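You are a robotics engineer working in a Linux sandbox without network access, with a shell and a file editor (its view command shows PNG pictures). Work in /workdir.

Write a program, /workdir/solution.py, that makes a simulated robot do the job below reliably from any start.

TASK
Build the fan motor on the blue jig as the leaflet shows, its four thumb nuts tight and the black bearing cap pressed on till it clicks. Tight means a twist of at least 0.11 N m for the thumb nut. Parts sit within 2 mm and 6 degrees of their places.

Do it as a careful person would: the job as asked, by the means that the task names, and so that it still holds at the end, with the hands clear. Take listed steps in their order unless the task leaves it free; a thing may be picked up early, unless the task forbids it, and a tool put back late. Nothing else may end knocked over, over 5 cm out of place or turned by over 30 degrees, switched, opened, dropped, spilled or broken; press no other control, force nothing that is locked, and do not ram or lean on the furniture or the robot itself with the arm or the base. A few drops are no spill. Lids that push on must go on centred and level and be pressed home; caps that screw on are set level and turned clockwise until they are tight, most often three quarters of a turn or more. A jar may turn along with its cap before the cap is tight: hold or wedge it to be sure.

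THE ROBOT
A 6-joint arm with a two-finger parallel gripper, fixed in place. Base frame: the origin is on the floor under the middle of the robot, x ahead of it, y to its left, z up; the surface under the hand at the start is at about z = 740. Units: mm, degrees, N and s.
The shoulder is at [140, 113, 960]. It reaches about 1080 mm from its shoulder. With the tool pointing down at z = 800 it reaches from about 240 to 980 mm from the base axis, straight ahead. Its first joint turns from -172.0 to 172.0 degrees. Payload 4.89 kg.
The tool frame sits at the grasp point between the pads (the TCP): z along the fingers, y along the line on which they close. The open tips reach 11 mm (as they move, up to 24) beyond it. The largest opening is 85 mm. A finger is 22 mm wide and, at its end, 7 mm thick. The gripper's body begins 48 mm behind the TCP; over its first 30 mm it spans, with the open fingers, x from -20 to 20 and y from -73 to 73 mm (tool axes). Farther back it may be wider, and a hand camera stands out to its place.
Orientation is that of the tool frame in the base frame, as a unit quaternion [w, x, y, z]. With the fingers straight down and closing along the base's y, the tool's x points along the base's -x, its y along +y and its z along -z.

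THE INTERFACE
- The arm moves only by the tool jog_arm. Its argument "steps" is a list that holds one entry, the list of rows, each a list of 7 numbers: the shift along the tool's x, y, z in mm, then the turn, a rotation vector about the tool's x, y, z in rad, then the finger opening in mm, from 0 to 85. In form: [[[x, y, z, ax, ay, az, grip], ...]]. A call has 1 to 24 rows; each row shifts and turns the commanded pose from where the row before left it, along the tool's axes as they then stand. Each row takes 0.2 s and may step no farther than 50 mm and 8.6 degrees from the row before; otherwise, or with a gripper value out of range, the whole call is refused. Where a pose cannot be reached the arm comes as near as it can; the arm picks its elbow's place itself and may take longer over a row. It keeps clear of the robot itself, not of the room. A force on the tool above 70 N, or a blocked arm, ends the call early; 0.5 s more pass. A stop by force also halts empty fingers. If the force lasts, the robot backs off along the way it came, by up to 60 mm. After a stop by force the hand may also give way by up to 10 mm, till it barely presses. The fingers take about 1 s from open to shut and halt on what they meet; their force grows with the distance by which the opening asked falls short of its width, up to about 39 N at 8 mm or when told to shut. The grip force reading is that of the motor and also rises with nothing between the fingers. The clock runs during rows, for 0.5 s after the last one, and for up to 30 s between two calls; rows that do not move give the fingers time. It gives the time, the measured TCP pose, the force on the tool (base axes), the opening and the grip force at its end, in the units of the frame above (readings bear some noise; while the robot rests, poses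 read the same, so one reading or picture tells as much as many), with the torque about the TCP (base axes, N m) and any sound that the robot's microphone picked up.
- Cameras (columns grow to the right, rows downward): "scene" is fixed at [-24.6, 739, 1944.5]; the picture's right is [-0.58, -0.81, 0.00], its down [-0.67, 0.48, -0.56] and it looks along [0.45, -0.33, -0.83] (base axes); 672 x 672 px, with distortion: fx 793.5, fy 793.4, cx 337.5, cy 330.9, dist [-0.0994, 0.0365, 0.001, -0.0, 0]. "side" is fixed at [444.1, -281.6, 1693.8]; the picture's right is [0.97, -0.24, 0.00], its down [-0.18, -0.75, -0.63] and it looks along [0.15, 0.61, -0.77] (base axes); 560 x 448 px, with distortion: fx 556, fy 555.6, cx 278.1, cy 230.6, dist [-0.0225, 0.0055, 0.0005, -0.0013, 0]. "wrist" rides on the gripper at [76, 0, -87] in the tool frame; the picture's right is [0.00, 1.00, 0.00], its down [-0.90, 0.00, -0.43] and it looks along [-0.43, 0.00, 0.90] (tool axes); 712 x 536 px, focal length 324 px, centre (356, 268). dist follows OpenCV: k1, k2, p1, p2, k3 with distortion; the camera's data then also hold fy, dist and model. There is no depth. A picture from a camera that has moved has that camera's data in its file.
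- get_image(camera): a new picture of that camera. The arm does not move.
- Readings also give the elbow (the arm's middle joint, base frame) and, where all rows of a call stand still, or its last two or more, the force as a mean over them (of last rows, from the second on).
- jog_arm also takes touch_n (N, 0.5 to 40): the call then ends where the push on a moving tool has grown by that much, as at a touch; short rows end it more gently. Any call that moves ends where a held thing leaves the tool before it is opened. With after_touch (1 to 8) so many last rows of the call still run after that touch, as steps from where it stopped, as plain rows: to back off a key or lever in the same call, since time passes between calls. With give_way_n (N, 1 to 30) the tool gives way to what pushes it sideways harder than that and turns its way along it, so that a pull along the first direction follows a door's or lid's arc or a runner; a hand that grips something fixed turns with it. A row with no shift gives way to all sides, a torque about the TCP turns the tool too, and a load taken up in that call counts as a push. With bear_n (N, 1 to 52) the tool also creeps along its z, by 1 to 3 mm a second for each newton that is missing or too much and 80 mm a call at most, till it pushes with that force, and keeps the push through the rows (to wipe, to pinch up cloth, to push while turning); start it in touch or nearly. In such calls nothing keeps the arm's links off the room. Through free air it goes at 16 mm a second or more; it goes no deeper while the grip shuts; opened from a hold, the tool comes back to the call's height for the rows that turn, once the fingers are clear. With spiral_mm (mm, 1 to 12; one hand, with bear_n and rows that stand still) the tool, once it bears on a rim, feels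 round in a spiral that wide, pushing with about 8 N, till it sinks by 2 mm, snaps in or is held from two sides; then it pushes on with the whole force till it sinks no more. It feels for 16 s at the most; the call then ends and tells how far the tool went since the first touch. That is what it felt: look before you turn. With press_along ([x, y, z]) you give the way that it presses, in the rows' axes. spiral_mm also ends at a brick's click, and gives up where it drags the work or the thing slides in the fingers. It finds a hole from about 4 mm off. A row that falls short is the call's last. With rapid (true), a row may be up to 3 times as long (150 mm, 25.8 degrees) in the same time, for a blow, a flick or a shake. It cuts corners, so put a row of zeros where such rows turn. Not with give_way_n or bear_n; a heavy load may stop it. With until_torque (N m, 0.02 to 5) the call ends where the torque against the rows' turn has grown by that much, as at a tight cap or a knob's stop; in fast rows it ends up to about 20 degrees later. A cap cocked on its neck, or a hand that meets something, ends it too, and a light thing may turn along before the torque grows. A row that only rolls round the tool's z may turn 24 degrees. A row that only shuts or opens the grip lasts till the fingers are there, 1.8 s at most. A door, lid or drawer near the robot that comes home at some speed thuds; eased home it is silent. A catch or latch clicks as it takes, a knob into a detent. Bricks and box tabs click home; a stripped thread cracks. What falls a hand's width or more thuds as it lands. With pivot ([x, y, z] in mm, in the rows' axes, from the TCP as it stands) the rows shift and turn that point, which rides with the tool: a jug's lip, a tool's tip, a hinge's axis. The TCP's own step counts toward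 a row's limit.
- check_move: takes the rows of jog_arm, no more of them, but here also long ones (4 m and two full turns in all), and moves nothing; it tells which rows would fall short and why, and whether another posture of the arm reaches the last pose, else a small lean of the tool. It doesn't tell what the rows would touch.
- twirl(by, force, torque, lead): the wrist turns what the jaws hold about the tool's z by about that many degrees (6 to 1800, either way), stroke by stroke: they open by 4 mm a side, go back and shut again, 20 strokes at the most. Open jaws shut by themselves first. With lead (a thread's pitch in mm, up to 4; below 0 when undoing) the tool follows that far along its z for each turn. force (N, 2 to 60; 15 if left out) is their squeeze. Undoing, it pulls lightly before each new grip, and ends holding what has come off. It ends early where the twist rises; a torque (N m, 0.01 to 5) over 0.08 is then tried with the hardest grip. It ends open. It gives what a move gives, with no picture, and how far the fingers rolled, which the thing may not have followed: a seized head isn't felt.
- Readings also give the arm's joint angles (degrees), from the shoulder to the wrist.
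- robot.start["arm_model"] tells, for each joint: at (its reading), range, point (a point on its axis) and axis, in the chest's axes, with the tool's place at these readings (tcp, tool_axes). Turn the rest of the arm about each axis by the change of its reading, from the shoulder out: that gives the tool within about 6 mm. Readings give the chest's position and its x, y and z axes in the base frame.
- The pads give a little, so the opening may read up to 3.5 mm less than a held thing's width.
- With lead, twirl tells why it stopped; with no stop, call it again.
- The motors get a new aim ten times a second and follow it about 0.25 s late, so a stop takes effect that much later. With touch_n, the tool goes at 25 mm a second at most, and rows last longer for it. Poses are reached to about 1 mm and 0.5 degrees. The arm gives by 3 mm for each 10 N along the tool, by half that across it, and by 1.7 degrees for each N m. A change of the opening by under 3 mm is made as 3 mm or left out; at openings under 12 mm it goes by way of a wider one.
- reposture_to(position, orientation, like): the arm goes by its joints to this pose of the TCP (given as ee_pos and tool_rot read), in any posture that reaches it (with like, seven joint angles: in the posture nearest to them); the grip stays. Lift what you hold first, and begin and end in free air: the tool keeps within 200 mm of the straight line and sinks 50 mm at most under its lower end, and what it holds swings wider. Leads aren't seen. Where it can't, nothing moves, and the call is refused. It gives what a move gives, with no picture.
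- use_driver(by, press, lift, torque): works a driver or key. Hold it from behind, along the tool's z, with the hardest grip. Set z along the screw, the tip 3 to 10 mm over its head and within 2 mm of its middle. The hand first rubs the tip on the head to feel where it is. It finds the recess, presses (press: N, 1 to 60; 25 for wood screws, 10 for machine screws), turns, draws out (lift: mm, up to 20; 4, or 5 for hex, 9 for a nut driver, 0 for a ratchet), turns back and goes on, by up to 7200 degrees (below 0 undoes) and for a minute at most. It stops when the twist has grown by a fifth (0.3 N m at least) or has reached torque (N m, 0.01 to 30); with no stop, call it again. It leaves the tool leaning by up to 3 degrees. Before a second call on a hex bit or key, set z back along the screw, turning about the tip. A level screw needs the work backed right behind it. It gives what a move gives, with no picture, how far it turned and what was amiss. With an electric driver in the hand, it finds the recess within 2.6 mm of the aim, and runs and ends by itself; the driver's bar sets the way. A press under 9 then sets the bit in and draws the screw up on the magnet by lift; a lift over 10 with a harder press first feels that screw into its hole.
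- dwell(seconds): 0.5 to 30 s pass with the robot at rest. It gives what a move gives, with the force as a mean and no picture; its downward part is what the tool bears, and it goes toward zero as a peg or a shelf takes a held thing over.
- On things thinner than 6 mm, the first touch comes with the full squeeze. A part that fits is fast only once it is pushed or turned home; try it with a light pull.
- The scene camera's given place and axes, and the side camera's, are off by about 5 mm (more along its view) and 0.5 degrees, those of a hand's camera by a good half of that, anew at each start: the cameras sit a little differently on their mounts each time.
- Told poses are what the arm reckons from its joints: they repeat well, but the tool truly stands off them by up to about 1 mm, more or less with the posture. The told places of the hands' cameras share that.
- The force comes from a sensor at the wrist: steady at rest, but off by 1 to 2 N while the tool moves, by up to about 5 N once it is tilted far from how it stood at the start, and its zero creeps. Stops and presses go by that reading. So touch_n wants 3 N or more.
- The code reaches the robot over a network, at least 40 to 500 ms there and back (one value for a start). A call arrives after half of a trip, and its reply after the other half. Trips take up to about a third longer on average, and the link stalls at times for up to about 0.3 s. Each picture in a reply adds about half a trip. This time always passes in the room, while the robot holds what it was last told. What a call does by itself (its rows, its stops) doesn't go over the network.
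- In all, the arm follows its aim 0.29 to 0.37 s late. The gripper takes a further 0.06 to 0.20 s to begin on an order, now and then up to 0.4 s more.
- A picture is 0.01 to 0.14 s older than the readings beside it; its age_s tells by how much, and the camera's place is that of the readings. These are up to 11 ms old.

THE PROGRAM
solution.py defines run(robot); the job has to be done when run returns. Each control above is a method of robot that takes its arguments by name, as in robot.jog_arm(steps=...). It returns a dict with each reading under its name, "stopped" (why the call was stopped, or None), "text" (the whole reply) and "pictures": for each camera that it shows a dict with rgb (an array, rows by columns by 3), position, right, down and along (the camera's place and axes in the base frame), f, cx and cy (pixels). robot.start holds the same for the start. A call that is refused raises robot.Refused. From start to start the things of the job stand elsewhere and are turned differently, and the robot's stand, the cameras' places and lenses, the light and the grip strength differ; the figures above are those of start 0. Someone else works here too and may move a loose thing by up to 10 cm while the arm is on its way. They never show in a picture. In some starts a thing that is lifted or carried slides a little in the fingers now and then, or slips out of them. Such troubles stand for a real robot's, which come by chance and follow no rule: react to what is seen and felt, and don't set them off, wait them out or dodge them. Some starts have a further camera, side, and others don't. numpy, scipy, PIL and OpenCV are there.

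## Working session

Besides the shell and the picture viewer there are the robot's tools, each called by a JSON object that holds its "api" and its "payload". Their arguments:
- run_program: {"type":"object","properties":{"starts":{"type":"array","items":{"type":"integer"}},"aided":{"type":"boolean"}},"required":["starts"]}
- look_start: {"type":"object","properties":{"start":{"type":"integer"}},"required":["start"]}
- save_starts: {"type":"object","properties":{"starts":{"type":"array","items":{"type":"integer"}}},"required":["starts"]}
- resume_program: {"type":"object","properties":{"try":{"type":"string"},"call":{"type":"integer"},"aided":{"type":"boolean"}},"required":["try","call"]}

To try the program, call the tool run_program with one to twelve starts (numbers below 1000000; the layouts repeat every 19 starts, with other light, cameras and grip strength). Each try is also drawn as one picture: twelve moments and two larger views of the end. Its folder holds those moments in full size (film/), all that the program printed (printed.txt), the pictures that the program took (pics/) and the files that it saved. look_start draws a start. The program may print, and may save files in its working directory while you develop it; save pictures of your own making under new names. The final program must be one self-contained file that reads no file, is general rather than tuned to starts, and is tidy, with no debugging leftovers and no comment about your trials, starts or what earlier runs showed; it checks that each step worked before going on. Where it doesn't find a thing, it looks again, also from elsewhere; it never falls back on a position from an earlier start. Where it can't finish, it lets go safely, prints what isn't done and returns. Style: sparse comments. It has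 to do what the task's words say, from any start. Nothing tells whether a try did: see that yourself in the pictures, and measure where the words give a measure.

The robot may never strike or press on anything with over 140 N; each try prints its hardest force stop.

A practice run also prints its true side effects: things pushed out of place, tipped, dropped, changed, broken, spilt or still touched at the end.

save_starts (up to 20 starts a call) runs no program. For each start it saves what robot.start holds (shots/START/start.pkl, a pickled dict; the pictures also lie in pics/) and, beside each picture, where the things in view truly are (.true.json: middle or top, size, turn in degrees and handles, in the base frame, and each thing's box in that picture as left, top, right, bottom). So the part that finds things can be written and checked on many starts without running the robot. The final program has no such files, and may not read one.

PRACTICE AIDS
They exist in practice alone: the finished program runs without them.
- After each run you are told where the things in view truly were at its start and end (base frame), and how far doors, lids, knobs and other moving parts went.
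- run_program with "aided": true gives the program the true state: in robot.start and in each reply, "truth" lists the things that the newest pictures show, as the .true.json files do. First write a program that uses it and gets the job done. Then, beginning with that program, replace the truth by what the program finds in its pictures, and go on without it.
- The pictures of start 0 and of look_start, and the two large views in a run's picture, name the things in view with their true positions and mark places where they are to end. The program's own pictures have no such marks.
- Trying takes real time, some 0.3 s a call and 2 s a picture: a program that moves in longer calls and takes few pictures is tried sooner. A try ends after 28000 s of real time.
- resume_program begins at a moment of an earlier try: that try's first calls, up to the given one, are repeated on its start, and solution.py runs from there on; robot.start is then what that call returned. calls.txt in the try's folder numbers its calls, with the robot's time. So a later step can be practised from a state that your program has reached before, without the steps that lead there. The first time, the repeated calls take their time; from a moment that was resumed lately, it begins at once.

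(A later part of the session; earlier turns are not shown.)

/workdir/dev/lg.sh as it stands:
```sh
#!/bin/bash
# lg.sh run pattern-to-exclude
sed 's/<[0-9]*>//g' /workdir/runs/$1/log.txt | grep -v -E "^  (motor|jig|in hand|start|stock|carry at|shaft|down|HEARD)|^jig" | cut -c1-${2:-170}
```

```bash
cd /workdir; for s in 21 27 30 34; do echo == $s; dev/lg.sh 027_start$s | grep -E "step|NEG|seated" | cut -c1-150; done
```

```text
== 21
--- step 0 call 18 t 36.1
NEG
  seated [-1.5  0.  -6. ] 0.28 0.27 [0 0 0] [true [585.0, 451.0] foot -13.6 yaw -84.0 tilt 0]
  seated [-0.5  0.   1.5] 0.88 0.88 [1 1 1] [true [670.0, 265.0] foot 0.4 yaw -90.0 tilt 0]
--- step 1 call 48 t 77.8
NEG
  seated [ 1.   1.5 -6. ] 0.53 0.49 [1 1 1] [true [600.0, 525.0] foot -13.6 yaw -84.0 tilt 0]
  seated [-0.5  1.   0. ] 0.92 0.92 [1 1 1] [true [669.0, 266.0] foot 3.4 yaw -83.0 tilt 0]
--- step 2 call 78 t 120.0
NEG
  seated [ 1.5  2.  -6. ] 0.7 0.68 [0 0 0] [true [640.0, 82.0] foot -13.6 yaw -90.0 tilt 0]
  seated [-0.5  0.  -0.5] 0.82 0.82 [1 1 1] [true [670.0, 266.0] foot 3.4 yaw -90.0 tilt 0]
--- step 3 call 109 t 162.9
NEG
  seated [-1.5  2.5 -8. ] 0.21 0.14 [0 0 0] [true [693.0, 462.0] foot -13.6 yaw -84.0 tilt 0]
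  seated [0.5 0.5 0. ] 0.74 0.74 [1 1 1] [true [670.0, 266.0] foot 14.4 yaw -90.0 tilt 0]
--- step 4 call 142 t 214.4
NEG
  seated [0.5 0.5 3.5] 0.62 0.5 [0 0 0] [true [706.0, 20.0] foot -13.6 yaw -90.0 tilt 0]
  seated [0.5 0.  5.5] 0.65 0.63 [1 1 1] [true [670.0, 266.0] foot 3.4 yaw -90.0 tilt 0]
--- step 5 call 171 t 256.2
NEG
  seated [2.5 0.  5. ] 0.12 0.1 [0 0 0] [true [706.0, 82.0] foot -13.6 yaw -90.0 tilt 0]
  seated [-0.5 -0.5  0.5] 0.67 0.67 [1 1 1] [true [669.0, 266.0] foot 42.4 yaw -90.0 tilt 0]
--- step 6 call 201 t 301.2
NEG
  seated [-1.  -2.5 -6. ] 0.15 0.13 [1 1 1] [true [683.0, 558.0] foot -13.6 yaw -84.0 tilt 0]
  seated [ 1.   0.5 -0.5] 0.73 0.73 [1 1 1] [true [670.0, 266.0] foot 42.4 yaw -90.0 tilt 0]
--- step 7 call 231 t 347.5
NEG
  seated [ 1.5  2.5 -3.5] 0.1 0.09 [0 1 0] [true [574.0, 82.0] foot -13.6 yaw -90.0 tilt 0]
  seated [-0.5 -0.5  0. ] 0.73 0.73 [1 1 1] [true [693.0, 242.0] foot 57.4 yaw -121.0 tilt 0]
--- step 8 call 279 t 453.8
NEG
  seated [ 1.  -2.5 -2.5] 0.16 0.16 [0 0 0] [true [693.0, 242.0] foot 57.4 yaw -121.0 tilt 0]
  seated [-0.5  0.5  0.5] 0.84 0.84 [1 1 1] [true [647.0, 288.0] foot 57.4 yaw -125.0 tilt 0]
--- step 9 call 327 t 561.0
NEG
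  seated [ 1. -1. -6.] 0.09 0.06 [0 0 0] [true [693.0, 242.0] foot 57.4 yaw -121.0 tilt 0]
  seated [0. 0. 0.] 0.73 0.73 [1 1 1] [true [693.0, 288.0] foot 57.4 yaw -43.0 tilt 0]
--- step 10 call 376 t 673.4
NEG
  seated [ 1.5  2.  -3. ] 0.22 0.22 [0 0 0] [true [647.0, 288.0] foot 57.4 yaw -125.0 tilt 0]
  seated [-0.5  0.5 -0.5] 0.78 0.78 [1 1 1] [true [647.0, 242.0] foot 57.4 yaw -47.0 tilt 0]
--- step 11 call 425 t 786.1
NEG
  seated [-1.  1. -5.] 0.45 0.4 [1 1 1] [true [670.0, 265.0] foot 3.4 yaw -83.0 tilt 0]
  seated [-1.   0.   0.5] 0.7 0.7 [1 1 1] [true [670.0, 265.0] foot 57.4 yaw -79.0 tilt 0]
--- step 12 call 457 t 835.8
NEG
  seated [-2.5  0.  -7. ] 0.48 0.41 [0 0 0] [true [670.0, 265.0] foot 3.4 yaw -91.0 tilt 0]
  seated [-0.5  0.5  0. ] 0.46 0.46 [1 1 1] [true [670.0, 265.0] foot 57.4 yaw -91.0 tilt 0]
--- step 13 call 487 t 878.8
NEG
  seated [0.5 0.5 6. ] 0.25 0.23 [1 0 1] [true [706.0, -42.0] foot -13.6 yaw -90.0 tilt 0]
  seated [0. 0. 1.] 0.47 0.47 [1 1 1] [true [670.0, 265.0] foot 57.4 yaw -90.0 tilt 0]
--- step 14 call 519 t 928.5
== 27
--- step 0 call 18 t 35.2
NEG
  seated [-2.   0.5 -7.5] 0.29 0.27 [0 0 0] [true [726.0, 462.0] foot -13.6 yaw -95.0 tilt 0]
  seated [-0.5  0.   1.5] 0.91 0.91 [1 1 1] [true [820.0, 265.0] foot 0.4 yaw -90.0 tilt 0]
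--- step 1 call 48 t 79.8
NEG
  seated [-2.   1.  -2.5] 0.6 0.57 [1 1 1] [true [754.0, 531.0] foot -13.6 yaw -95.0 tilt 0]
  seated [ 0. -1.  0.] 0.94 0.94 [1 1 1] [true [820.0, 264.0] foot 3.4 yaw -97.0 tilt 0]
--- step 2 call 78 t 122.8
NEG
  seated [-0.5  1.  -7.5] 0.68 0.68 [0 0 0] [true [790.0, 82.0] foot -13.6 yaw -90.0 tilt 0]
  seated [-0.5 -0.5 -1.5] 0.8 0.8 [1 1 1] [true [819.0, 264.0] foot 3.4 yaw -91.0 tilt 0]
--- step 3 call 108 t 165.5
NEG
  seated [-1.   2.5 -7.5] 0.18 0.14 [0 0 0] [true [833.0, 452.0] foot -13.6 yaw -95.0 tilt 0]
  seated [ 0.   0.5 -1. ] 0.75 0.75 [1 1 1] [true [819.0, 265.0] foot 14.4 yaw -89.0 tilt 0]
--- step 4 call 140 t 220.7
NEG
  seated [-0.5  0.   3. ] 0.64 0.58 [1 0 0] [true [856.0, 20.0] foot -13.6 yaw -90.0 tilt 0]
  seated [0.5 0.  2.5] 0.68 0.66 [1 1 1] [true [818.0, 265.0] foot 3.4 yaw -89.0 tilt 0]
--- step 5 call 169 t 265.4
NEG
  seated [ 2.5 -0.5  4. ] 0.12 0.09 [0 0 0] [true [856.0, 82.0] foot -13.6 yaw -90.0 tilt 0]
  seated [-1.5  0.   0.5] 0.72 0.72 [1 1 1] [true [818.0, 265.0] foot 42.4 yaw -90.0 tilt 0]
--- step 6 call 200 t 310.7
NEG
  seated [-2.5  1.  -8. ] 0.15 0.14 [1 1 1] [true [842.0, 547.0] foot -13.6 yaw -95.0 tilt 0]
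  seated [ 0.5 -1.  -0.5] 0.76 0.76 [1 1 1] [true [819.0, 264.0] foot 42.4 yaw -90.0 tilt 0]
--- step 7 call 247 t 385.9
NEG
  seated [ 2.5  2.5 -6. ] 0.11 0.08 [0 1 0] [true [724.0, 82.0] foot -13.6 yaw -90.0 tilt 0]
  seated [ 0.5  1.  -0.5] 0.74 0.74 [1 1 1] [true [843.0, 242.0] foot 57.4 yaw -127.0 tilt 0]
--- step 8 call 293 t 489.5
NEG
  seated [ 2.  -2.5 -6.5] 0.18 0.16 [0 0 0] [true [843.0, 242.0] foot 57.4 yaw -127.0 tilt 0]
  seated [0. 1. 0.] 0.83 0.83 [1 1 1] [true [797.0, 288.0] foot 57.4 yaw -124.0 tilt 0]
--- step 9 call 338 t 592.8
NEG
  seated [-2.5 -0.5 -8. ] 0.09 0.07 [0 0 0] [true [843.0, 242.0] foot 57.4 yaw -127.0 tilt 0]
  seated [0.5 0.5 0. ] 0.74 0.74 [1 1 1] [true [843.0, 288.0] foot 57.4 yaw -48.0 tilt 0]
--- step 10 call 387 t 704.9
NEG
  seated [ 1.   2.5 -3.5] 0.21 0.2 [0 0 0] [true [797.0, 288.0] foot 57.4 yaw -124.0 tilt 0]
  seated [ 0.   0.5 -1. ] 0.82 0.82 [1 1 1] [true [797.0, 242.0] foot 57.4 yaw -44.0 tilt 0]
--- step 11 call 434 t 812.6
NEG
  seated [ 0.  0. -7.] 0.46 0.39 [1 1 1] [true [819.0, 265.0] foot 3.4 yaw -92.0 tilt 0]
  seated [0.  0.5 0. ] 0.7 0.7 [1 1 1] [true [820.0, 265.0] foot 57.4 yaw -100.0 tilt 0]
--- step 12 call 489 t 889.4
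NEG
  seated [-1.5  0.5 -8. ] 0.49 0.4 [0 0 0] [true [819.0, 265.0] foot 3.4 yaw -91.0 tilt 0]
  seated [-0.5 -0.5  0.5] 0.45 0.45 [1 1 1] [true [819.0, 265.0] foot 57.4 yaw -92.0 tilt 0]
--- step 13 call 519 t 934.1
NEG
  seated [ 1.  0. -5.] 0.24 0.21 [0 0 0] [true [856.0, -42.0] foot -13.6 yaw -90.0 tilt 0]
  seated [-0.5 -0.5  0.5] 0.56 0.56 [1 1 1] [true [819.0, 264.0] foot 57.4 yaw -91.0 tilt 0]
--- step 14 call 552 t 1001.9
== 30
--- step 0 call 18 t 32.2
NEG
  seated [-1.5  0.5 -8. ] 0.28 0.25 [0 0 0] [true [568.0, 433.0] foot -13.5 yaw -90.0 tilt 0]
  seated [-0.5 -0.5  1.5] 0.86 0.86 [1 1 1] [true [670.0, 215.0] foot 0.5 yaw -90.0 tilt 0]
--- step 1 call 48 t 71.2
NEG
  seated [-1.5  0.5 -4.5] 0.52 0.46 [1 1 1] [true [590.0, 505.0] foot -13.5 yaw -90.0 tilt 0]
  seated [ 0.  -0.5  1. ] 0.96 0.96 [1 1 1] [true [670.0, 214.0] foot 3.5 yaw -89.0 tilt 0]
--- step 2 call 78 t 111.1
NEG
  seated [-1.5  1.5 -5. ] 0.72 0.71 [0 0 0] [true [640.0, 32.0] foot -13.5 yaw -90.0 tilt 0]
  seated [-0.5 -0.5 -1. ] 0.86 0.86 [1 1 1] [true [670.0, 214.0] foot 3.5 yaw -90.0 tilt 0]
--- step 3 call 108 t 149.1
NEG
  seated [-2.   2.5 -8. ] 0.22 0.17 [0 0 0] [true [676.0, 433.0] foot -13.5 yaw -90.0 tilt 0]
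  seated [ 1.  1. -1.] 0.7 0.7 [1 1 1] [true [670.0, 215.0] foot 14.5 yaw -90.0 tilt 0]
--- step 4 call 140 t 194.5
NEG
  seated [0.  0.5 4. ] 0.65 0.55 [1 1 0] [true [706.0, -30.0] foot -13.5 yaw -90.0 tilt 0]
  seated [-1.5 -1.   4.5] 0.61 0.59 [1 1 1] [true [670.0, 216.0] foot 3.5 yaw -91.0 tilt 0]
--- step 5 call 169 t 233.5
NEG
  seated [2.5 0.  4.5] 0.13 0.1 [0 0 0] [true [706.0, 32.0] foot -13.5 yaw -90.0 tilt 0]
  seated [0.  0.  0.5] 0.68 0.68 [1 1 1] [true [670.0, 215.0] foot 42.5 yaw -90.0 tilt 0]
--- step 6 call 200 t 274.4
NEG
  seated [-2.  0.  5.] 0.18 0.16 [1 1 1] [true [676.0, 529.0] foot -13.5 yaw -90.0 tilt 0]
  seated [0.5 0.  0. ] 0.75 0.75 [1 1 1] [true [670.0, 215.0] foot 42.5 yaw -90.0 tilt 0]
--- step 7 call 230 t 318.9
NEG
  seated [ 1.5  2.  -3. ] 0.1 0.1 [0 1 0] [true [574.0, 32.0] foot -13.5 yaw -90.0 tilt 0]
  seated [-0.5 -0.5 -0.5] 0.68 0.68 [1 1 1] [true [693.0, 192.0] foot 57.5 yaw -128.0 tilt 0]
--- step 8 call 278 t 420.2
NEG
  seated [ 2. -2. -4.] 0.2 0.19 [0 0 0] [true [693.0, 192.0] foot 57.5 yaw -128.0 tilt 0]
  seated [-1.   0.   0.5] 0.83 0.83 [1 1 1] [true [647.0, 238.0] foot 57.5 yaw -129.0 tilt 0]
--- step 9 call 323 t 517.7
NEG
  seated [ 0.5 -0.5 -5. ] 0.09 0.08 [0 1 0] [true [693.0, 192.0] foot 57.5 yaw -128.0 tilt 0]
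  seated [ 0.5  0.  -0.5] 0.75 0.75 [1 1 1] [true [693.0, 238.0] foot 57.5 yaw -49.0 tilt 0]
--- step 10 call 367 t 619.6
NEG
  seated [ 1.   2.  -1.5] 0.23 0.23 [0 0 0] [true [647.0, 238.0] foot 57.5 yaw -128.0 tilt 0]
  seated [-0.5  0.  -0.5] 0.79 0.79 [1 1 1] [true [647.0, 192.0] foot 57.5 yaw -40.0 tilt 0]
--- step 11 call 424 t 744.2
NEG
  seated [-1.5  0.5 -5.5] 0.44 0.37 [1 1 1] [true [671.0, 215.0] foot 3.5 yaw -90.0 tilt 0]
  seated [0. 1. 1.] 0.72 0.72 [1 1 1] [true [671.0, 216.0] foot 57.5 yaw -92.0 tilt 0]
--- step 12 call 464 t 801.0
NEG
  seated [ 0.5  0.5 -1.5] 0.5 0.5 [0 0 0] [true [671.0, 216.0] foot 3.5 yaw -91.0 tilt 0]
  seated [0.  0.5 0. ] 0.48 0.48 [1 1 1] [true [670.0, 215.0] foot 57.5 yaw -91.0 tilt 0]
--- step 13 call 494 t 841.0
NEG
  seated [0.5 1.  3. ] 0.26 0.25 [0 0 0] [true [706.0, -92.0] foot -13.5 yaw -90.0 tilt 0]
  seated [0.  0.  0.5] 0.51 0.51 [1 1 1] [true [670.0, 215.0] foot 57.5 yaw -91.0 tilt 0]
--- step 14 call 525 t 885.8
== 34
--- step 0 call 18 t 33.7
NEG
  seated [-2.  2. -8.] 0.27 0.25 [0 0 0] [true [708.0, 419.0] foot -13.6 yaw -98.0 tilt 0]
  seated [-0.5  0.   1.5] 0.91 0.91 [1 1 1] [true [820.0, 215.0] foot 0.4 yaw -90.0 tilt 0]
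--- step 1 call 49 t 76.4
NEG
  seated [-0.5  0.  -4.5] 0.56 0.51 [1 1 1] [true [740.0, 488.0] foot -13.6 yaw -98.0 tilt 0]
  seated [0.  0.5 1.5] 0.94 0.94 [1 1 1] [true [820.0, 216.0] foot 3.4 yaw -99.0 tilt 0]
--- step 2 call 79 t 115.8
NEG
  seated [ 2.   1.  -7.5] 0.68 0.65 [0 0 0] [true [790.0, 32.0] foot -13.6 yaw -90.0 tilt 0]
  seated [ 0.  0. -1.] 0.8 0.8 [1 1 1] [true [820.0, 215.0] foot 3.4 yaw -90.0 tilt 0]
--- step 3 call 110 t 155.4
NEG
  seated [-2.5 -2.5 -8. ] 0.23 0.16 [0 0 0] [true [815.0, 404.0] foot -13.6 yaw -98.0 tilt 0]
  seated [ 0.5  0.5 -0.5] 0.73 0.73 [1 1 1] [true [820.0, 216.0] foot 14.4 yaw -90.0 tilt 0]
--- step 4 call 140 t 196.9
NEG
  seated [0.  0.5 3.5] 0.65 0.57 [0 0 0] [true [856.0, -30.0] foot -13.6 yaw -90.0 tilt 0]
  seated [ 1.  -0.5  1. ] 0.67 0.67 [1 1 1] [true [820.0, 216.0] foot 3.4 yaw -90.0 tilt 0]
--- step 5 call 169 t 238.2
NEG
  seated [ 2.5 -0.5  5. ] 0.09 0.06 [0 0 0] [true [856.0, 32.0] foot -13.6 yaw -90.0 tilt 0]
  seated [0.5 0.  0. ] 0.69 0.69 [1 1 1] [true [820.0, 216.0] foot 42.4 yaw -90.0 tilt 0]
--- step 6 call 199 t 279.0
NEG
  seated [-0.5  0.   5.5] 0.16 0.14 [0 1 1] [true [828.0, 499.0] foot -13.6 yaw -98.0 tilt 0]
  seated [ 0.   0.  -0.5] 0.73 0.73 [1 1 1] [true [820.0, 216.0] foot 42.4 yaw -90.0 tilt 0]
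--- step 7 call 244 t 343.8
NEG
  seated [ 2.   2.5 -6. ] 0.1 0.09 [0 1 0] [true [724.0, 32.0] foot -13.6 yaw -90.0 tilt 0]
  seated [-0.5 -1.   0.5] 0.7 0.7 [1 1 1] [true [843.0, 192.0] foot 57.4 yaw -126.0 tilt 0]
--- step 8 call 292 t 448.3
NEG
  seated [ 0.5 -0.5 -7. ] 0.18 0.17 [0 0 0] [true [843.0, 192.0] foot 57.4 yaw -126.0 tilt 0]
  seated [0. 0. 0.] 0.82 0.82 [1 1 1] [true [797.0, 238.0] foot 57.4 yaw -133.0 tilt 0]
--- step 9 call 336 t 544.2
NEG
  seated [-2.5 -1.5 -8. ] 0.09 0.07 [0 0 0] [true [797.0, 238.0] foot 57.4 yaw -133.0 tilt 0]
  seated [0. 0. 0.] 0.77 0.77 [1 1 1] [true [843.0, 238.0] foot 57.4 yaw -46.0 tilt 0]
--- step 10 call 385 t 650.7
NEG
  seated [ 2.5  2.5 -5.5] 0.26 0.25 [0 0 0] [true [797.0, 238.0] foot 57.4 yaw -133.0 tilt 0]
  seated [ 0.  -0.5  0. ] 0.76 0.76 [1 1 1] [true [797.0, 192.0] foot 57.4 yaw -37.0 tilt 0]
--- step 11 call 433 t 759.7
NEG
  seated [ 0.5  0.5 -7.5] 0.42 0.36 [1 1 1] [true [820.0, 215.0] foot 3.4 yaw -99.0 tilt 0]
  seated [0.  1.5 1.5] 0.55 0.55 [1 1 1] [true [820.0, 215.0] foot 56.4 yaw -106.0 tilt 15]
--- step 12 call 464 t 802.1
NEG
  seated [-2.5  1.  -2.5] 0.43 0.41 [0 0 0] [true [820.0, 215.0] foot 3.4 yaw -90.0 tilt 0]
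  seated [ 0.5  0.  -0.5] 0.55 0.55 [1 1 1] [true [820.0, 215.0] foot 57.4 yaw -91.0 tilt 0]
--- step 13 call 494 t 844.1
NEG
  seated [1.5 0.  4.5] 0.26 0.22 [1 0 0] [true [856.0, -92.0] foot -13.6 yaw -90.0 tilt 0]
  seated [0.  0.  0.5] 0.55 0.55 [1 1 1] [true [820.0, 215.0] foot 57.4 yaw -91.0 tilt 0]
--- step 14 call 525 t 889.1
```

```bash
cd /workdir; wc -l dev/core.py dev/parts.py dev/fallen.py dev/job.py dev/harness.py dev/neg.py dev/drops.py dev/quick.py; cat mk.sh; cat dev/neg.py
```

```text
  460 dev/core.py
  196 dev/parts.py
  225 dev/fallen.py
  606 dev/job.py
   63 dev/harness.py
    6 dev/neg.py
   33 dev/drops.py
    5 dev/quick.py
 1594 total
#!/bin/bash
# usage: mk.sh RESUME STOP [extra.py]
cd /workdir
{ cat dev/core.py dev/parts.py dev/fallen.py dev/job.py dev/harness.py; echo "RESUME = $1"; echo "STOP = $2"; if [ -n "$3" ]; then cat $3; else echo "def EXTRA(job): pass"; fi; } > solution.py
python3 -c "import ast;ast.parse(open('solution.py').read())"
def EXTRA(job): pass
_install = Job.install
def install(self, step):
    log('NEG'); self.neg = 1; self.is_seated(step); self.neg = 0
    return _install(self, step)
Job.install = install
```

```bash
cd /workdir; cat dev/core.py
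```

```text
"""Builds the fan motor on the blue jig, following the leaflet's twelve steps."""
import re
from collections import namedtuple
from dataclasses import dataclass
from functools import lru_cache
from itertools import product

import cv2
import numpy as np
from scipy.optimize import least_squares
from scipy.spatial.transform import Rotation

# The hand camera's nominal place and axes in the tool frame.
MOUNT = np.array([76.25, 0.0, -86.5])
MOUNT_AXES = np.array([[0, 1, 0], [-0.90274, 0, -0.43019], [-0.43019, 0, 0.90274]])
UP = np.array([0.0, 0.0, 1.0])
WRIST_LEVER = 242.0
GIVE = np.array([0.15, 0.15, 0.3])
FIRST_JOINT = np.array([60.0, 0.0, 960.0])
NOMINAL_TABLE = 740.0

JIG_HALF = (54.8, 74.7)
JIG_HEIGHT = 17.7
TRAY_FLOOR = 4.0
SQUARE = 29.1
CORNER = 7.0
STUD = 23.0
STUD_TOP = 65.0
SHAFT_TOP = 111.0
NUT_START = 61.2
FELT_GRIP = 19.0
STROKE = 95.0
TIGHT = 0.19


class Trouble(Exception):
    """The job can't go on."""


class Lost(Exception):
    """The part has left the fingers."""


# ---------------------------------------------------------------- geometry

def turn(degrees):
    c, s = np.cos(np.radians(degrees)), np.sin(np.radians(degrees))
    return np.array([[c, -s, 0], [s, c, 0], [0, 0, 1]])


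def attitude(yaw, lean=0.0, roll=0.0):
    """The tool's axes with the fingers down, their tips swung away from the camera's side by lean."""
    return Rotation.from_euler('ZXY', [yaw, roll, -lean], degrees=True).as_matrix() * [-1, 1, -1]


def angles_of(axes):
    yaw, roll, pitch = Rotation.from_matrix(axes * [-1, 1, -1]).as_euler('ZXY', degrees=True)
    return np.array([yaw, -pitch, roll])


def wrap(angle, period):
    return (angle + period / 2) % period - period / 2


def at(xy, z):
    return np.array([xy[0], xy[1], z], float)


def at_level(pose, rise):
    return pose + [0, 0, rise, 0]


def in_work_area(place):
    return place[0] > 300 and np.linalg.norm(place[:2] - FIRST_JOINT[:2]) < 1100


def reaches(target, axes):
    """Whether the arm gets to a pose with its elbow still a little bent."""
    wrist = target - WRIST_LEVER * axes[:, 2] - FIRST_JOINT
    radius = np.linalg.norm(wrist[:2])
    pitch = np.arctan2(axes[:2, 2] @ wrist[:2] / radius, -axes[2, 2])
    return np.hypot(np.sqrt(radius ** 2 - 134 ** 2) - 100 * np.cos(pitch), wrist[2] - 100 * np.sin(pitch)) < 812


def drawn_in(target, axes):
    """The target, brought nearer to the first joint as far as the arm needs it."""
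    inward = at(FIRST_JOINT - target, 0) / np.linalg.norm((FIRST_JOINT - target)[:2])
    return next((target + way * inward for way in range(0, 400, 2) if reaches(target + way * inward, axes)), target)


def tip_reach(opening):
    return float(np.interp(opening, [0, 15, 25, 40, 60, 72, 85], [24, 24.4, 24, 22.6, 18.9, 15.7, 11]))


# A curve is an array of rows (point, tangent).

def circle(radius, z, centre=(0, 0), count=48):
    a = np.arange(count) * 2 * np.pi / count
    return np.column_stack([centre[0] + radius * np.cos(a), centre[1] + radius * np.sin(a), np.full(count, z),
                            -np.sin(a), np.cos(a), np.zeros(count)])


def line(a, b, count):
    along = np.subtract(b, a) / np.linalg.norm(np.subtract(b, a))
    return np.hstack([np.linspace(a, b, count), np.tile(along, (count, 1))])


def rectangle(a, b, z, corner, count=20):
    return np.vstack([line((a, corner - b, z), (a, b - corner, z), count),
                      line((a - corner, b, z), (corner - a, b, z), count),
                      line((-a, b - corner, z), (-a, corner - b, z), count),
                      line((corner - a, -b, z), (a - corner, -b, z), count)])


def holes(pitch_radius, radius, z, number, first):
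    return np.vstack([circle(radius, z, turn(first + 360 * i / number)[:2, 0] * pitch_radius, 10)
                      for i in range(number)])


def moved(curve, axes, origin):
    return np.hstack([curve[:, :3] @ axes.T + origin, curve[:, 3:] @ axes.T])


def placed(curve, pose):
    return moved(curve, turn(pose[3]), pose[:3])


# ---------------------------------------------------------------- pictures

def grain_of(image):
    """Each pixel's edge direction as a doubled angle, with a length near 1 on a clear edge."""
    dx, dy = (cv2.Sobel(image, cv2.CV_32F, *order, scale=0.125) for order in ((1, 0), (0, 1)))
    grain = np.dstack([(dx * dx - dy * dy).sum(2), 2 * (dx * dy).sum(2)])
    return grain / ((dx * dx + dy * dy).sum(2, keepdims=True) + 60)


class View:
    """A picture of the hand camera, with the tool's pose and the camera's corrected pose."""

    def __init__(self, picture, opening, mount, shift):
        self.image = cv2.GaussianBlur(picture['rgb'].astype(np.float32), (0, 0), 0.6)
        self.grain = grain_of(self.image)
        self.focal = picture['f']
        self.centre = np.array([picture['cx'], picture['cy']]) - 0.5
        self.opening = opening
        u, _, vt = np.linalg.svd(np.array([picture['right'], picture['down'], picture['along']], float))
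        self.tool_axes = (u @ vt).T @ MOUNT_AXES
        self.tool = np.array(picture['position'], float) - self.tool_axes @ MOUNT - shift
        self.remount(mount)

    def remount(self, mount):
        self.eye = self.tool + self.tool_axes @ (MOUNT + mount[:3])
        self.axes = MOUNT_AXES @ Rotation.from_rotvec(mount[3:]).as_matrix().T @ self.tool_axes.T

    def project(self, points):
        q = (points - self.eye) @ self.axes.T
        return q[..., :2] / np.maximum(q[..., 2:], 1.0) * self.focal + self.centre

    def sample(self, pixels, image=None):
        pixels = pixels.astype(np.float32)
        return cv2.remap(self.image if image is None else image, pixels[..., 0], pixels[..., 1], cv2.INTER_CUBIC)

    def in_frame(self, points):
        pixels = self.project(points)
        return ((pixels > 4) & (pixels < np.array(self.image.shape[1::-1]) - 5)).all(-1)

    def shows(self, points):
        """Which points lie in the picture and aren't behind the fingers."""
        inside = self.in_frame(points)
        eye = (self.eye - self.tool) @ self.tool_axes
        ray = (points - self.tool) @ self.tool_axes - eye
        gap, tip = self.opening / 2, tip_reach(self.opening)
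        for x, depth in ((11, tip - 2), (0, tip + 1), (-11, tip - 8)):
            share = (x - eye[0]) / np.minimum(ray[..., 0], -1e-6)
            y, z = np.abs(eye[1] + share * ray[..., 1]), eye[2] + share * ray[..., 2]
            finger = (y > gap - 0.5) & (y < gap + 13) & (z < depth)
            links = ((y > gap - 0.5) & (z < tip - 36)) | (z < -42)
            inside &= ~((finger | links) & (share < 1))
        return inside

    def plan(self, centre, half, step):
        """The level plane through centre as seen from above: colours, and the places they belong to."""
        grid = np.arange(-half, half + step / 2, step)
        places = np.stack(np.broadcast_arrays(centre[0] + grid[:, None], centre[1] + grid, centre[2]), -1)
        return np.clip(self.sample(self.project(places)), 0, 255), places

    def edges(self, curve, reach, masked=True):
        """The strongest edge across each point of a curve: pixels, normals, weights."""
        pixels = self.project(curve[:, :3])
        along = self.project(curve[:, :3] + 0.1 * curve[:, 3:]) - pixels
        along /= np.linalg.norm(along, axis=1, keepdims=True) + 1e-9
        normal = np.column_stack([-along[:, 1], along[:, 0]])
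        offsets = np.arange(-reach - 1, reach + 1.01, 0.25)
        across = pixels[:, None] + offsets[:, None] * normal[:, None]
        profile = sum(self.sample(across + k * along[:, None]) for k in (-1, 0, 1)) / 3
        slope = np.linalg.norm(profile[:, 4:] - profile[:, :-4], axis=2)
        best = np.clip(slope.argmax(1), 2, slope.shape[1] - 3)
        a, b, c = (slope[np.arange(len(curve)), best + k] for k in (-2, 0, 2))
        offset = offsets[best + 2] + np.clip(0.25 * (a - c) / np.minimum(a - 2 * b + c, -1e-6), -0.5, 0.5)
        weight = ((b > a) & (b > c) & (b > 3)) * np.minimum(b / 12, 1)
        if masked:
            weight = weight * self.shows(curve[:, :3])
        return pixels + offset[:, None] * normal, normal, weight

    def match(self, curve, shifts):
        """For each shift of a curve, how well the picture's edges run along it: 0 by chance, 1 at best."""
        points = curve[:, :3] + np.reshape(shifts, (-1, 1, 3))
        pixels = self.project(points)
        along = (self.project(points + 0.1 * curve[:, 3:]) - pixels) @ [1, 1j]
        across = -(along / (np.abs(along) + 1e-9)) ** 2
        grain = self.sample(pixels, self.grain)
        seen = self.shows(points)
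        agreement = (grain[..., 0] * across.real + grain[..., 1] * across.imag) * seen
        return agreement.sum(1) / np.maximum(seen.sum(1), len(curve) / 2)

    def misfit(self, curve, edges):
        pixels, normal, _ = edges
        return ((self.project(curve[:, :3]) - pixels) * normal).sum(1)


def fit(views, curve_of, guess, reaches=(5, 3, 2, 1.5)):
    """Fits curve_of(parameters) to the views' edges. Gives the parameters and the share of the curve found."""
    values = np.array(guess, float)
    for reach in reaches:
        found = [view.edges(curve_of(values), reach) for view in views]
        start = values.copy()

        def residuals(trial):
            curve = curve_of(trial)
            return np.concatenate([e[2] * v.misfit(curve, e) for v, e in zip(views, found)] + [0.05 * (trial - start)])

        values = least_squares(residuals, values, loss='cauchy', f_scale=max(0.4, reach / 4), max_nfev=20).x
    curve = curve_of(values)
    good = sum(((np.abs(v.misfit(curve, e)) < 0.9) & (e[2] > 0)).sum() for v, e in zip(views, found))
    seen = sum(v.shows(curve[:, :3]).sum() for v in views)
    return values, good / max(seen, len(curve) * len(views) / 3)


def fit_pose(views, curve, pose, free, reaches=(5, 3, 2, 1.5)):
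    """Fits the entries free of a level pose (x, y, z, yaw)."""
    def pose_of(values):
        full = np.array(pose, float)
        full[free] = values
        return full

    values, share = fit(views, lambda v: placed(curve, pose_of(v)), np.array(pose, float)[free], reaches)
    return pose_of(values), share


def patches(mask, places, step):
    """For each patch of a plan's mask: its area, and the corners of the rectangle round it."""
    mask = cv2.morphologyEx(mask.astype(np.uint8), cv2.MORPH_OPEN, np.ones((3, 3), np.uint8))
    return [(cv2.contourArea(c) * step ** 2, cv2.boxPoints(cv2.minAreaRect(c))[:, ::-1] * step + places[0, 0, :2])
            for c in cv2.findContours(mask, cv2.RETR_EXTERNAL, cv2.CHAIN_APPROX_NONE)[0]]


def blue_plates(colours, places, step):
    """The poses of the blue patches in a plan that have the size of the jig's top, the likeliest first."""
    blueness = (colours[..., 2] - colours[..., :2].max(-1)) / (colours.sum(-1) + 30)
    plates = []
    for doubt, limit in enumerate((0.08, 0.05, 0.02, 0.0)):
        for area, box in patches(blueness > limit, places, step):
            short, long = sorted((box[1] - box[0], box[2] - box[1]), key=np.linalg.norm)
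            error = abs(np.linalg.norm(short) - 2 * JIG_HALF[0]) + abs(np.linalg.norm(long) - 2 * JIG_HALF[1])
            yaw = wrap(np.degrees(np.arctan2(short[1], short[0])), 180)
            if error < 45 and area > 10000:
                plates.append((error + 3 * doubt, np.array([*box.mean(0), places[0, 0, 2], yaw])))
    return [pose for _, pose in sorted(plates, key=lambda plate: plate[0])]


def green_trays(colours, places, step):
    greenness = (colours[..., 1] - colours[..., [0, 2]].max(-1)) / (colours.sum(-1) + 30)
    return [box for area, box in patches(greenness > 0.025, places, step) if 8000 < area < 80000]


def fixed_plan(picture, z):
    """What a fixed camera shows of the level plane at z in front of the robot, as from above."""
    grid = np.arange(-900, 900, 3.0)
    places = np.stack(np.broadcast_arrays(grid[grid > -450, None] + 600, grid + 150, z), -1)
    axes = np.array([picture['right'], picture['down'], picture['along']], float)
    q = (places - picture['position']) @ axes.T
    q = q[..., :2] / np.maximum(q[..., 2:], 1.0)
    r2 = np.minimum((q ** 2).sum(-1, keepdims=True), 1.0)
    k1, k2 = picture.get('dist', (0, 0))[:2]
    pixels = (q * (1 + k1 * r2 + k2 * r2 ** 2) * picture['f'] + [picture['cx'], picture['cy']]).astype(np.float32)
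    return cv2.remap(picture['rgb'].astype(np.float32), pixels[..., 0], pixels[..., 1], cv2.INTER_LINEAR), places, 3.0


JIG_OUTLINE = rectangle(*JIG_HALF, -0.8, 5, 30)


def fit_jig(view, guess, reaches):
    """The jig's pose near a guess, and how well its long or its short edges match, whichever do worse."""
    pose = fit_pose([view], JIG_OUTLINE, guess, [0, 1, 3], reaches)[0]
    sides = np.split(placed(JIG_OUTLINE, pose), 4)
    return pose, min(view.match(np.vstack(sides[i::2]), np.zeros(3))[0] for i in (0, 1))


def pad_outline(opening):
    """The light flanks of the two finger pads, in the tool frame."""
    gap, back = opening / 2, tip_reach(opening) - 37.4
    return np.vstack([line((11, side * (gap + y), back + 2), (11, side * (gap + y), back + 22), 14)
                      for side in (-1, 1) for y in (1.3, 6.6)]
                     + [line((11, side * (gap + 2.6), back), (11, side * (gap + 5.3), back), 6) for side in (-1, 1)])


def calibrate(views, guesses):
    """Finds how the camera sits on its mount, and the jig's pose, from views of the jig and of the open fingers."""
    found = [view.edges(placed(JIG_OUTLINE, fit_pose([view], JIG_OUTLINE, guess, [0, 1, 2, 3], (8, 5, 3))[0]), 3)
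             for view, guess in zip(views, guesses)]
    values = np.concatenate([np.zeros(6), np.mean(guesses, 0)])
    pads = pad_outline(views[0].opening)
    pads_in = [moved(pads, view.tool_axes, view.tool) for view in views]
    found_pads = []

    def residuals(trial):
        curve = placed(JIG_OUTLINE, trial[6:])
        out = [trial[:6] * [0.02, 0.02, 0.02 if found_pads else 5, 10, 10, 10]]
        for view in views:
            view.remount(trial[:6])
        out += [e[2] * v.misfit(curve, e) for v, e in zip(views, found)]
        out += [0.5 * e[2] * v.misfit(c, e) for v, c, e in zip(views, pads_in, found_pads)]
        return np.concatenate(out)

    def solve(start):
        result = least_squares(residuals, start, loss='cauchy', f_scale=0.5, x_scale='jac').x
        residuals(result)
        return result

    def lowered(depth):
        return values + depth * (np.eye(10)[2] - np.eye(10)[8])

    def pad_score(depth):
        residuals(lowered(depth))
        edges = [v.edges(c, 2, False) for v, c in zip(views, pads_in)]
        return sum((e[2] * np.exp(-v.misfit(c, e) ** 2)).sum() for v, c, e in zip(views, pads_in, edges))

    values = solve(values)
    # The camera's height on the hand shows only in the fingers.
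    values = lowered(max(np.arange(-15, 15.1, 0.5), key=pad_score))
    residuals(values)
    for reach in (3, 2):
        found = [view.edges(placed(JIG_OUTLINE, values[6:]), reach) for view in views]
        found_pads = [view.edges(curve, reach, False) for view, curve in zip(views, pads_in)]
        values = solve(values)
    share = fit_pose(views, JIG_OUTLINE, values[6:], [0, 1], (1.5,))[1]
    return values[:6], values[6:], share


# ---------------------------------------------------------------- the arm

class Hand:
    """Moves the arm. The joints go in steps of about 1 mm at the tool, so the commanded pose is kept track of."""

    def __init__(self, robot):
        self.robot = robot
        self.reading = robot.start
        self.grip = 85.0
        self.mount = np.zeros(6)
        self.shift = np.zeros(3)
        self.heard = ''
        self.resync()

    @property
    def position(self):
        return np.array(self.reading['ee_pos'], float)

    @property
    def axes(self):
        w, x, y, z = self.reading['tool_rot']
        return Rotation.from_quat([x, y, z, w]).as_matrix()

    @property
    def yaw(self):
        return angles_of(self.aim_axes)[0]

    @property
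    def opening(self):
        return self.reading['gripper_width']

    @property
    def force(self):
        return np.array(self.reading['force'], float)

    def resync(self):
        self.aim, self.aim_axes = self.position - GIVE * self.force, self.axes

    def jog(self, rows, **options):
        """Runs rows of shift, turn and, if given, opening. Gives the reason of a stop, or ''."""
        for first in range(0, len(rows), 24):
            batch = np.array([[*row, self.grip][:7] for row in rows[first:first + 24]], float)
            self.reading = self.robot.jog_arm(steps=[batch.tolist()], **options)
            self.grip = batch[-1, 6]
            self.heard += ' '.join(re.findall('heard: (.*)', self.reading['text']))
            stop = self.reading['stopped'] or ''
            start = self.aim
            for row in batch:
                self.aim = self.aim + self.aim_axes @ row[:3]
                self.aim_axes = self.aim_axes @ Rotation.from_rotvec(row[3:6]).as_matrix()
            if stop:
                way = self.aim - start
                self.aim = start + way * ((self.position - start) @ way) / max(way @ way, 1.0)
            error = self.position - self.aim
            twist = Rotation.from_matrix(self.aim_axes.T @ self.axes).as_rotvec()
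            drifted = np.linalg.norm(error) > (12 if self.force[2] > 3 else 5) or np.linalg.norm(twist) > 0.03
            if drifted or 'the measured one' in stop or 'out of reach' in self.reading['text'] or 'bear_n' in options:
                self.resync()
            elif not options and np.linalg.norm(self.force[:2]) < 2.5 and self.force[2] < 2:
                trust = min(0.4, np.abs(batch[:, :3]).sum() / 400)
                self.aim = self.aim + trust * error
                self.aim_axes = self.aim_axes @ Rotation.from_rotvec(0.5 * trust * twist).as_matrix()
            if stop:
                return stop
        return ''

    def rows_to(self, *targets, axes, stride=45.0):
        """Rows through the targets in straight lines; the turn to the new axes is made on the widest leg."""
        now = self.aim_axes
        angles = angles_of(now)
        legs = np.diff([self.aim, *targets], axis=0)
        widest = np.argmax(np.linalg.norm(legs[:, :2], axis=1))
        rows = []
        for i, leg in enumerate(legs):
            swing = (angles_of(axes) - angles) * (i == widest)
            count = int(max(1, np.ceil(np.linalg.norm(leg) / stride), np.ceil(np.linalg.norm(swing) / 8)))
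            for _ in range(count):
                angles += swing / count
                twist = Rotation.from_matrix(now.T @ attitude(*angles)).as_rotvec()
                twist *= min(1, 0.148 / (np.linalg.norm(twist) + 1e-9))
                rows.append([*(now.T @ leg / count), *twist])
                now = now @ Rotation.from_rotvec(twist).as_matrix()
        return rows

    def move(self, *targets, axes, stride=45.0, **options):
        return self.jog(self.rows_to(*targets, axes=axes, stride=stride), **options)

    def rise(self, height, stride=45.0, **options):
        """Straight up, or down if height is negative, without turning."""
        count = int(max(1, np.ceil(abs(height) / stride)))
        return self.jog([[*(self.aim_axes[2] * height / count), 0, 0, 0]] * count, **options)

    def trim(self, target):
        """Takes out what the first joint's steps leave sideways, by a slight swing at the wrist."""
        arm = turn(self.reading['joint angles'][0])
        miss = (target - self.position) @ arm[:, 1]
        if 0.4 < abs(miss) < 1.5:
            self.jog([[*(self.aim_axes.T @ arm[:, 1] * miss), *(self.aim_axes.T @ arm[:, 0] * miss / WRIST_LEVER)]])

        return self.jog([[0, 0, 0, 0, 0, 0, np.clip(opening, 0, 85)]])

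    def look(self):
        picture = self.robot.get_image(camera='wrist')['pictures']['wrist']
        return View(picture, self.opening, self.mount, self.shift)


def rolling(degrees, opening):
    """Rows that turn the tool clockwise as seen from above."""
    count = int(max(1, np.ceil(abs(degrees) / 23.9)))
    return [[0, 0, 0, 0, 0, np.radians(degrees / count), opening]] * count
```

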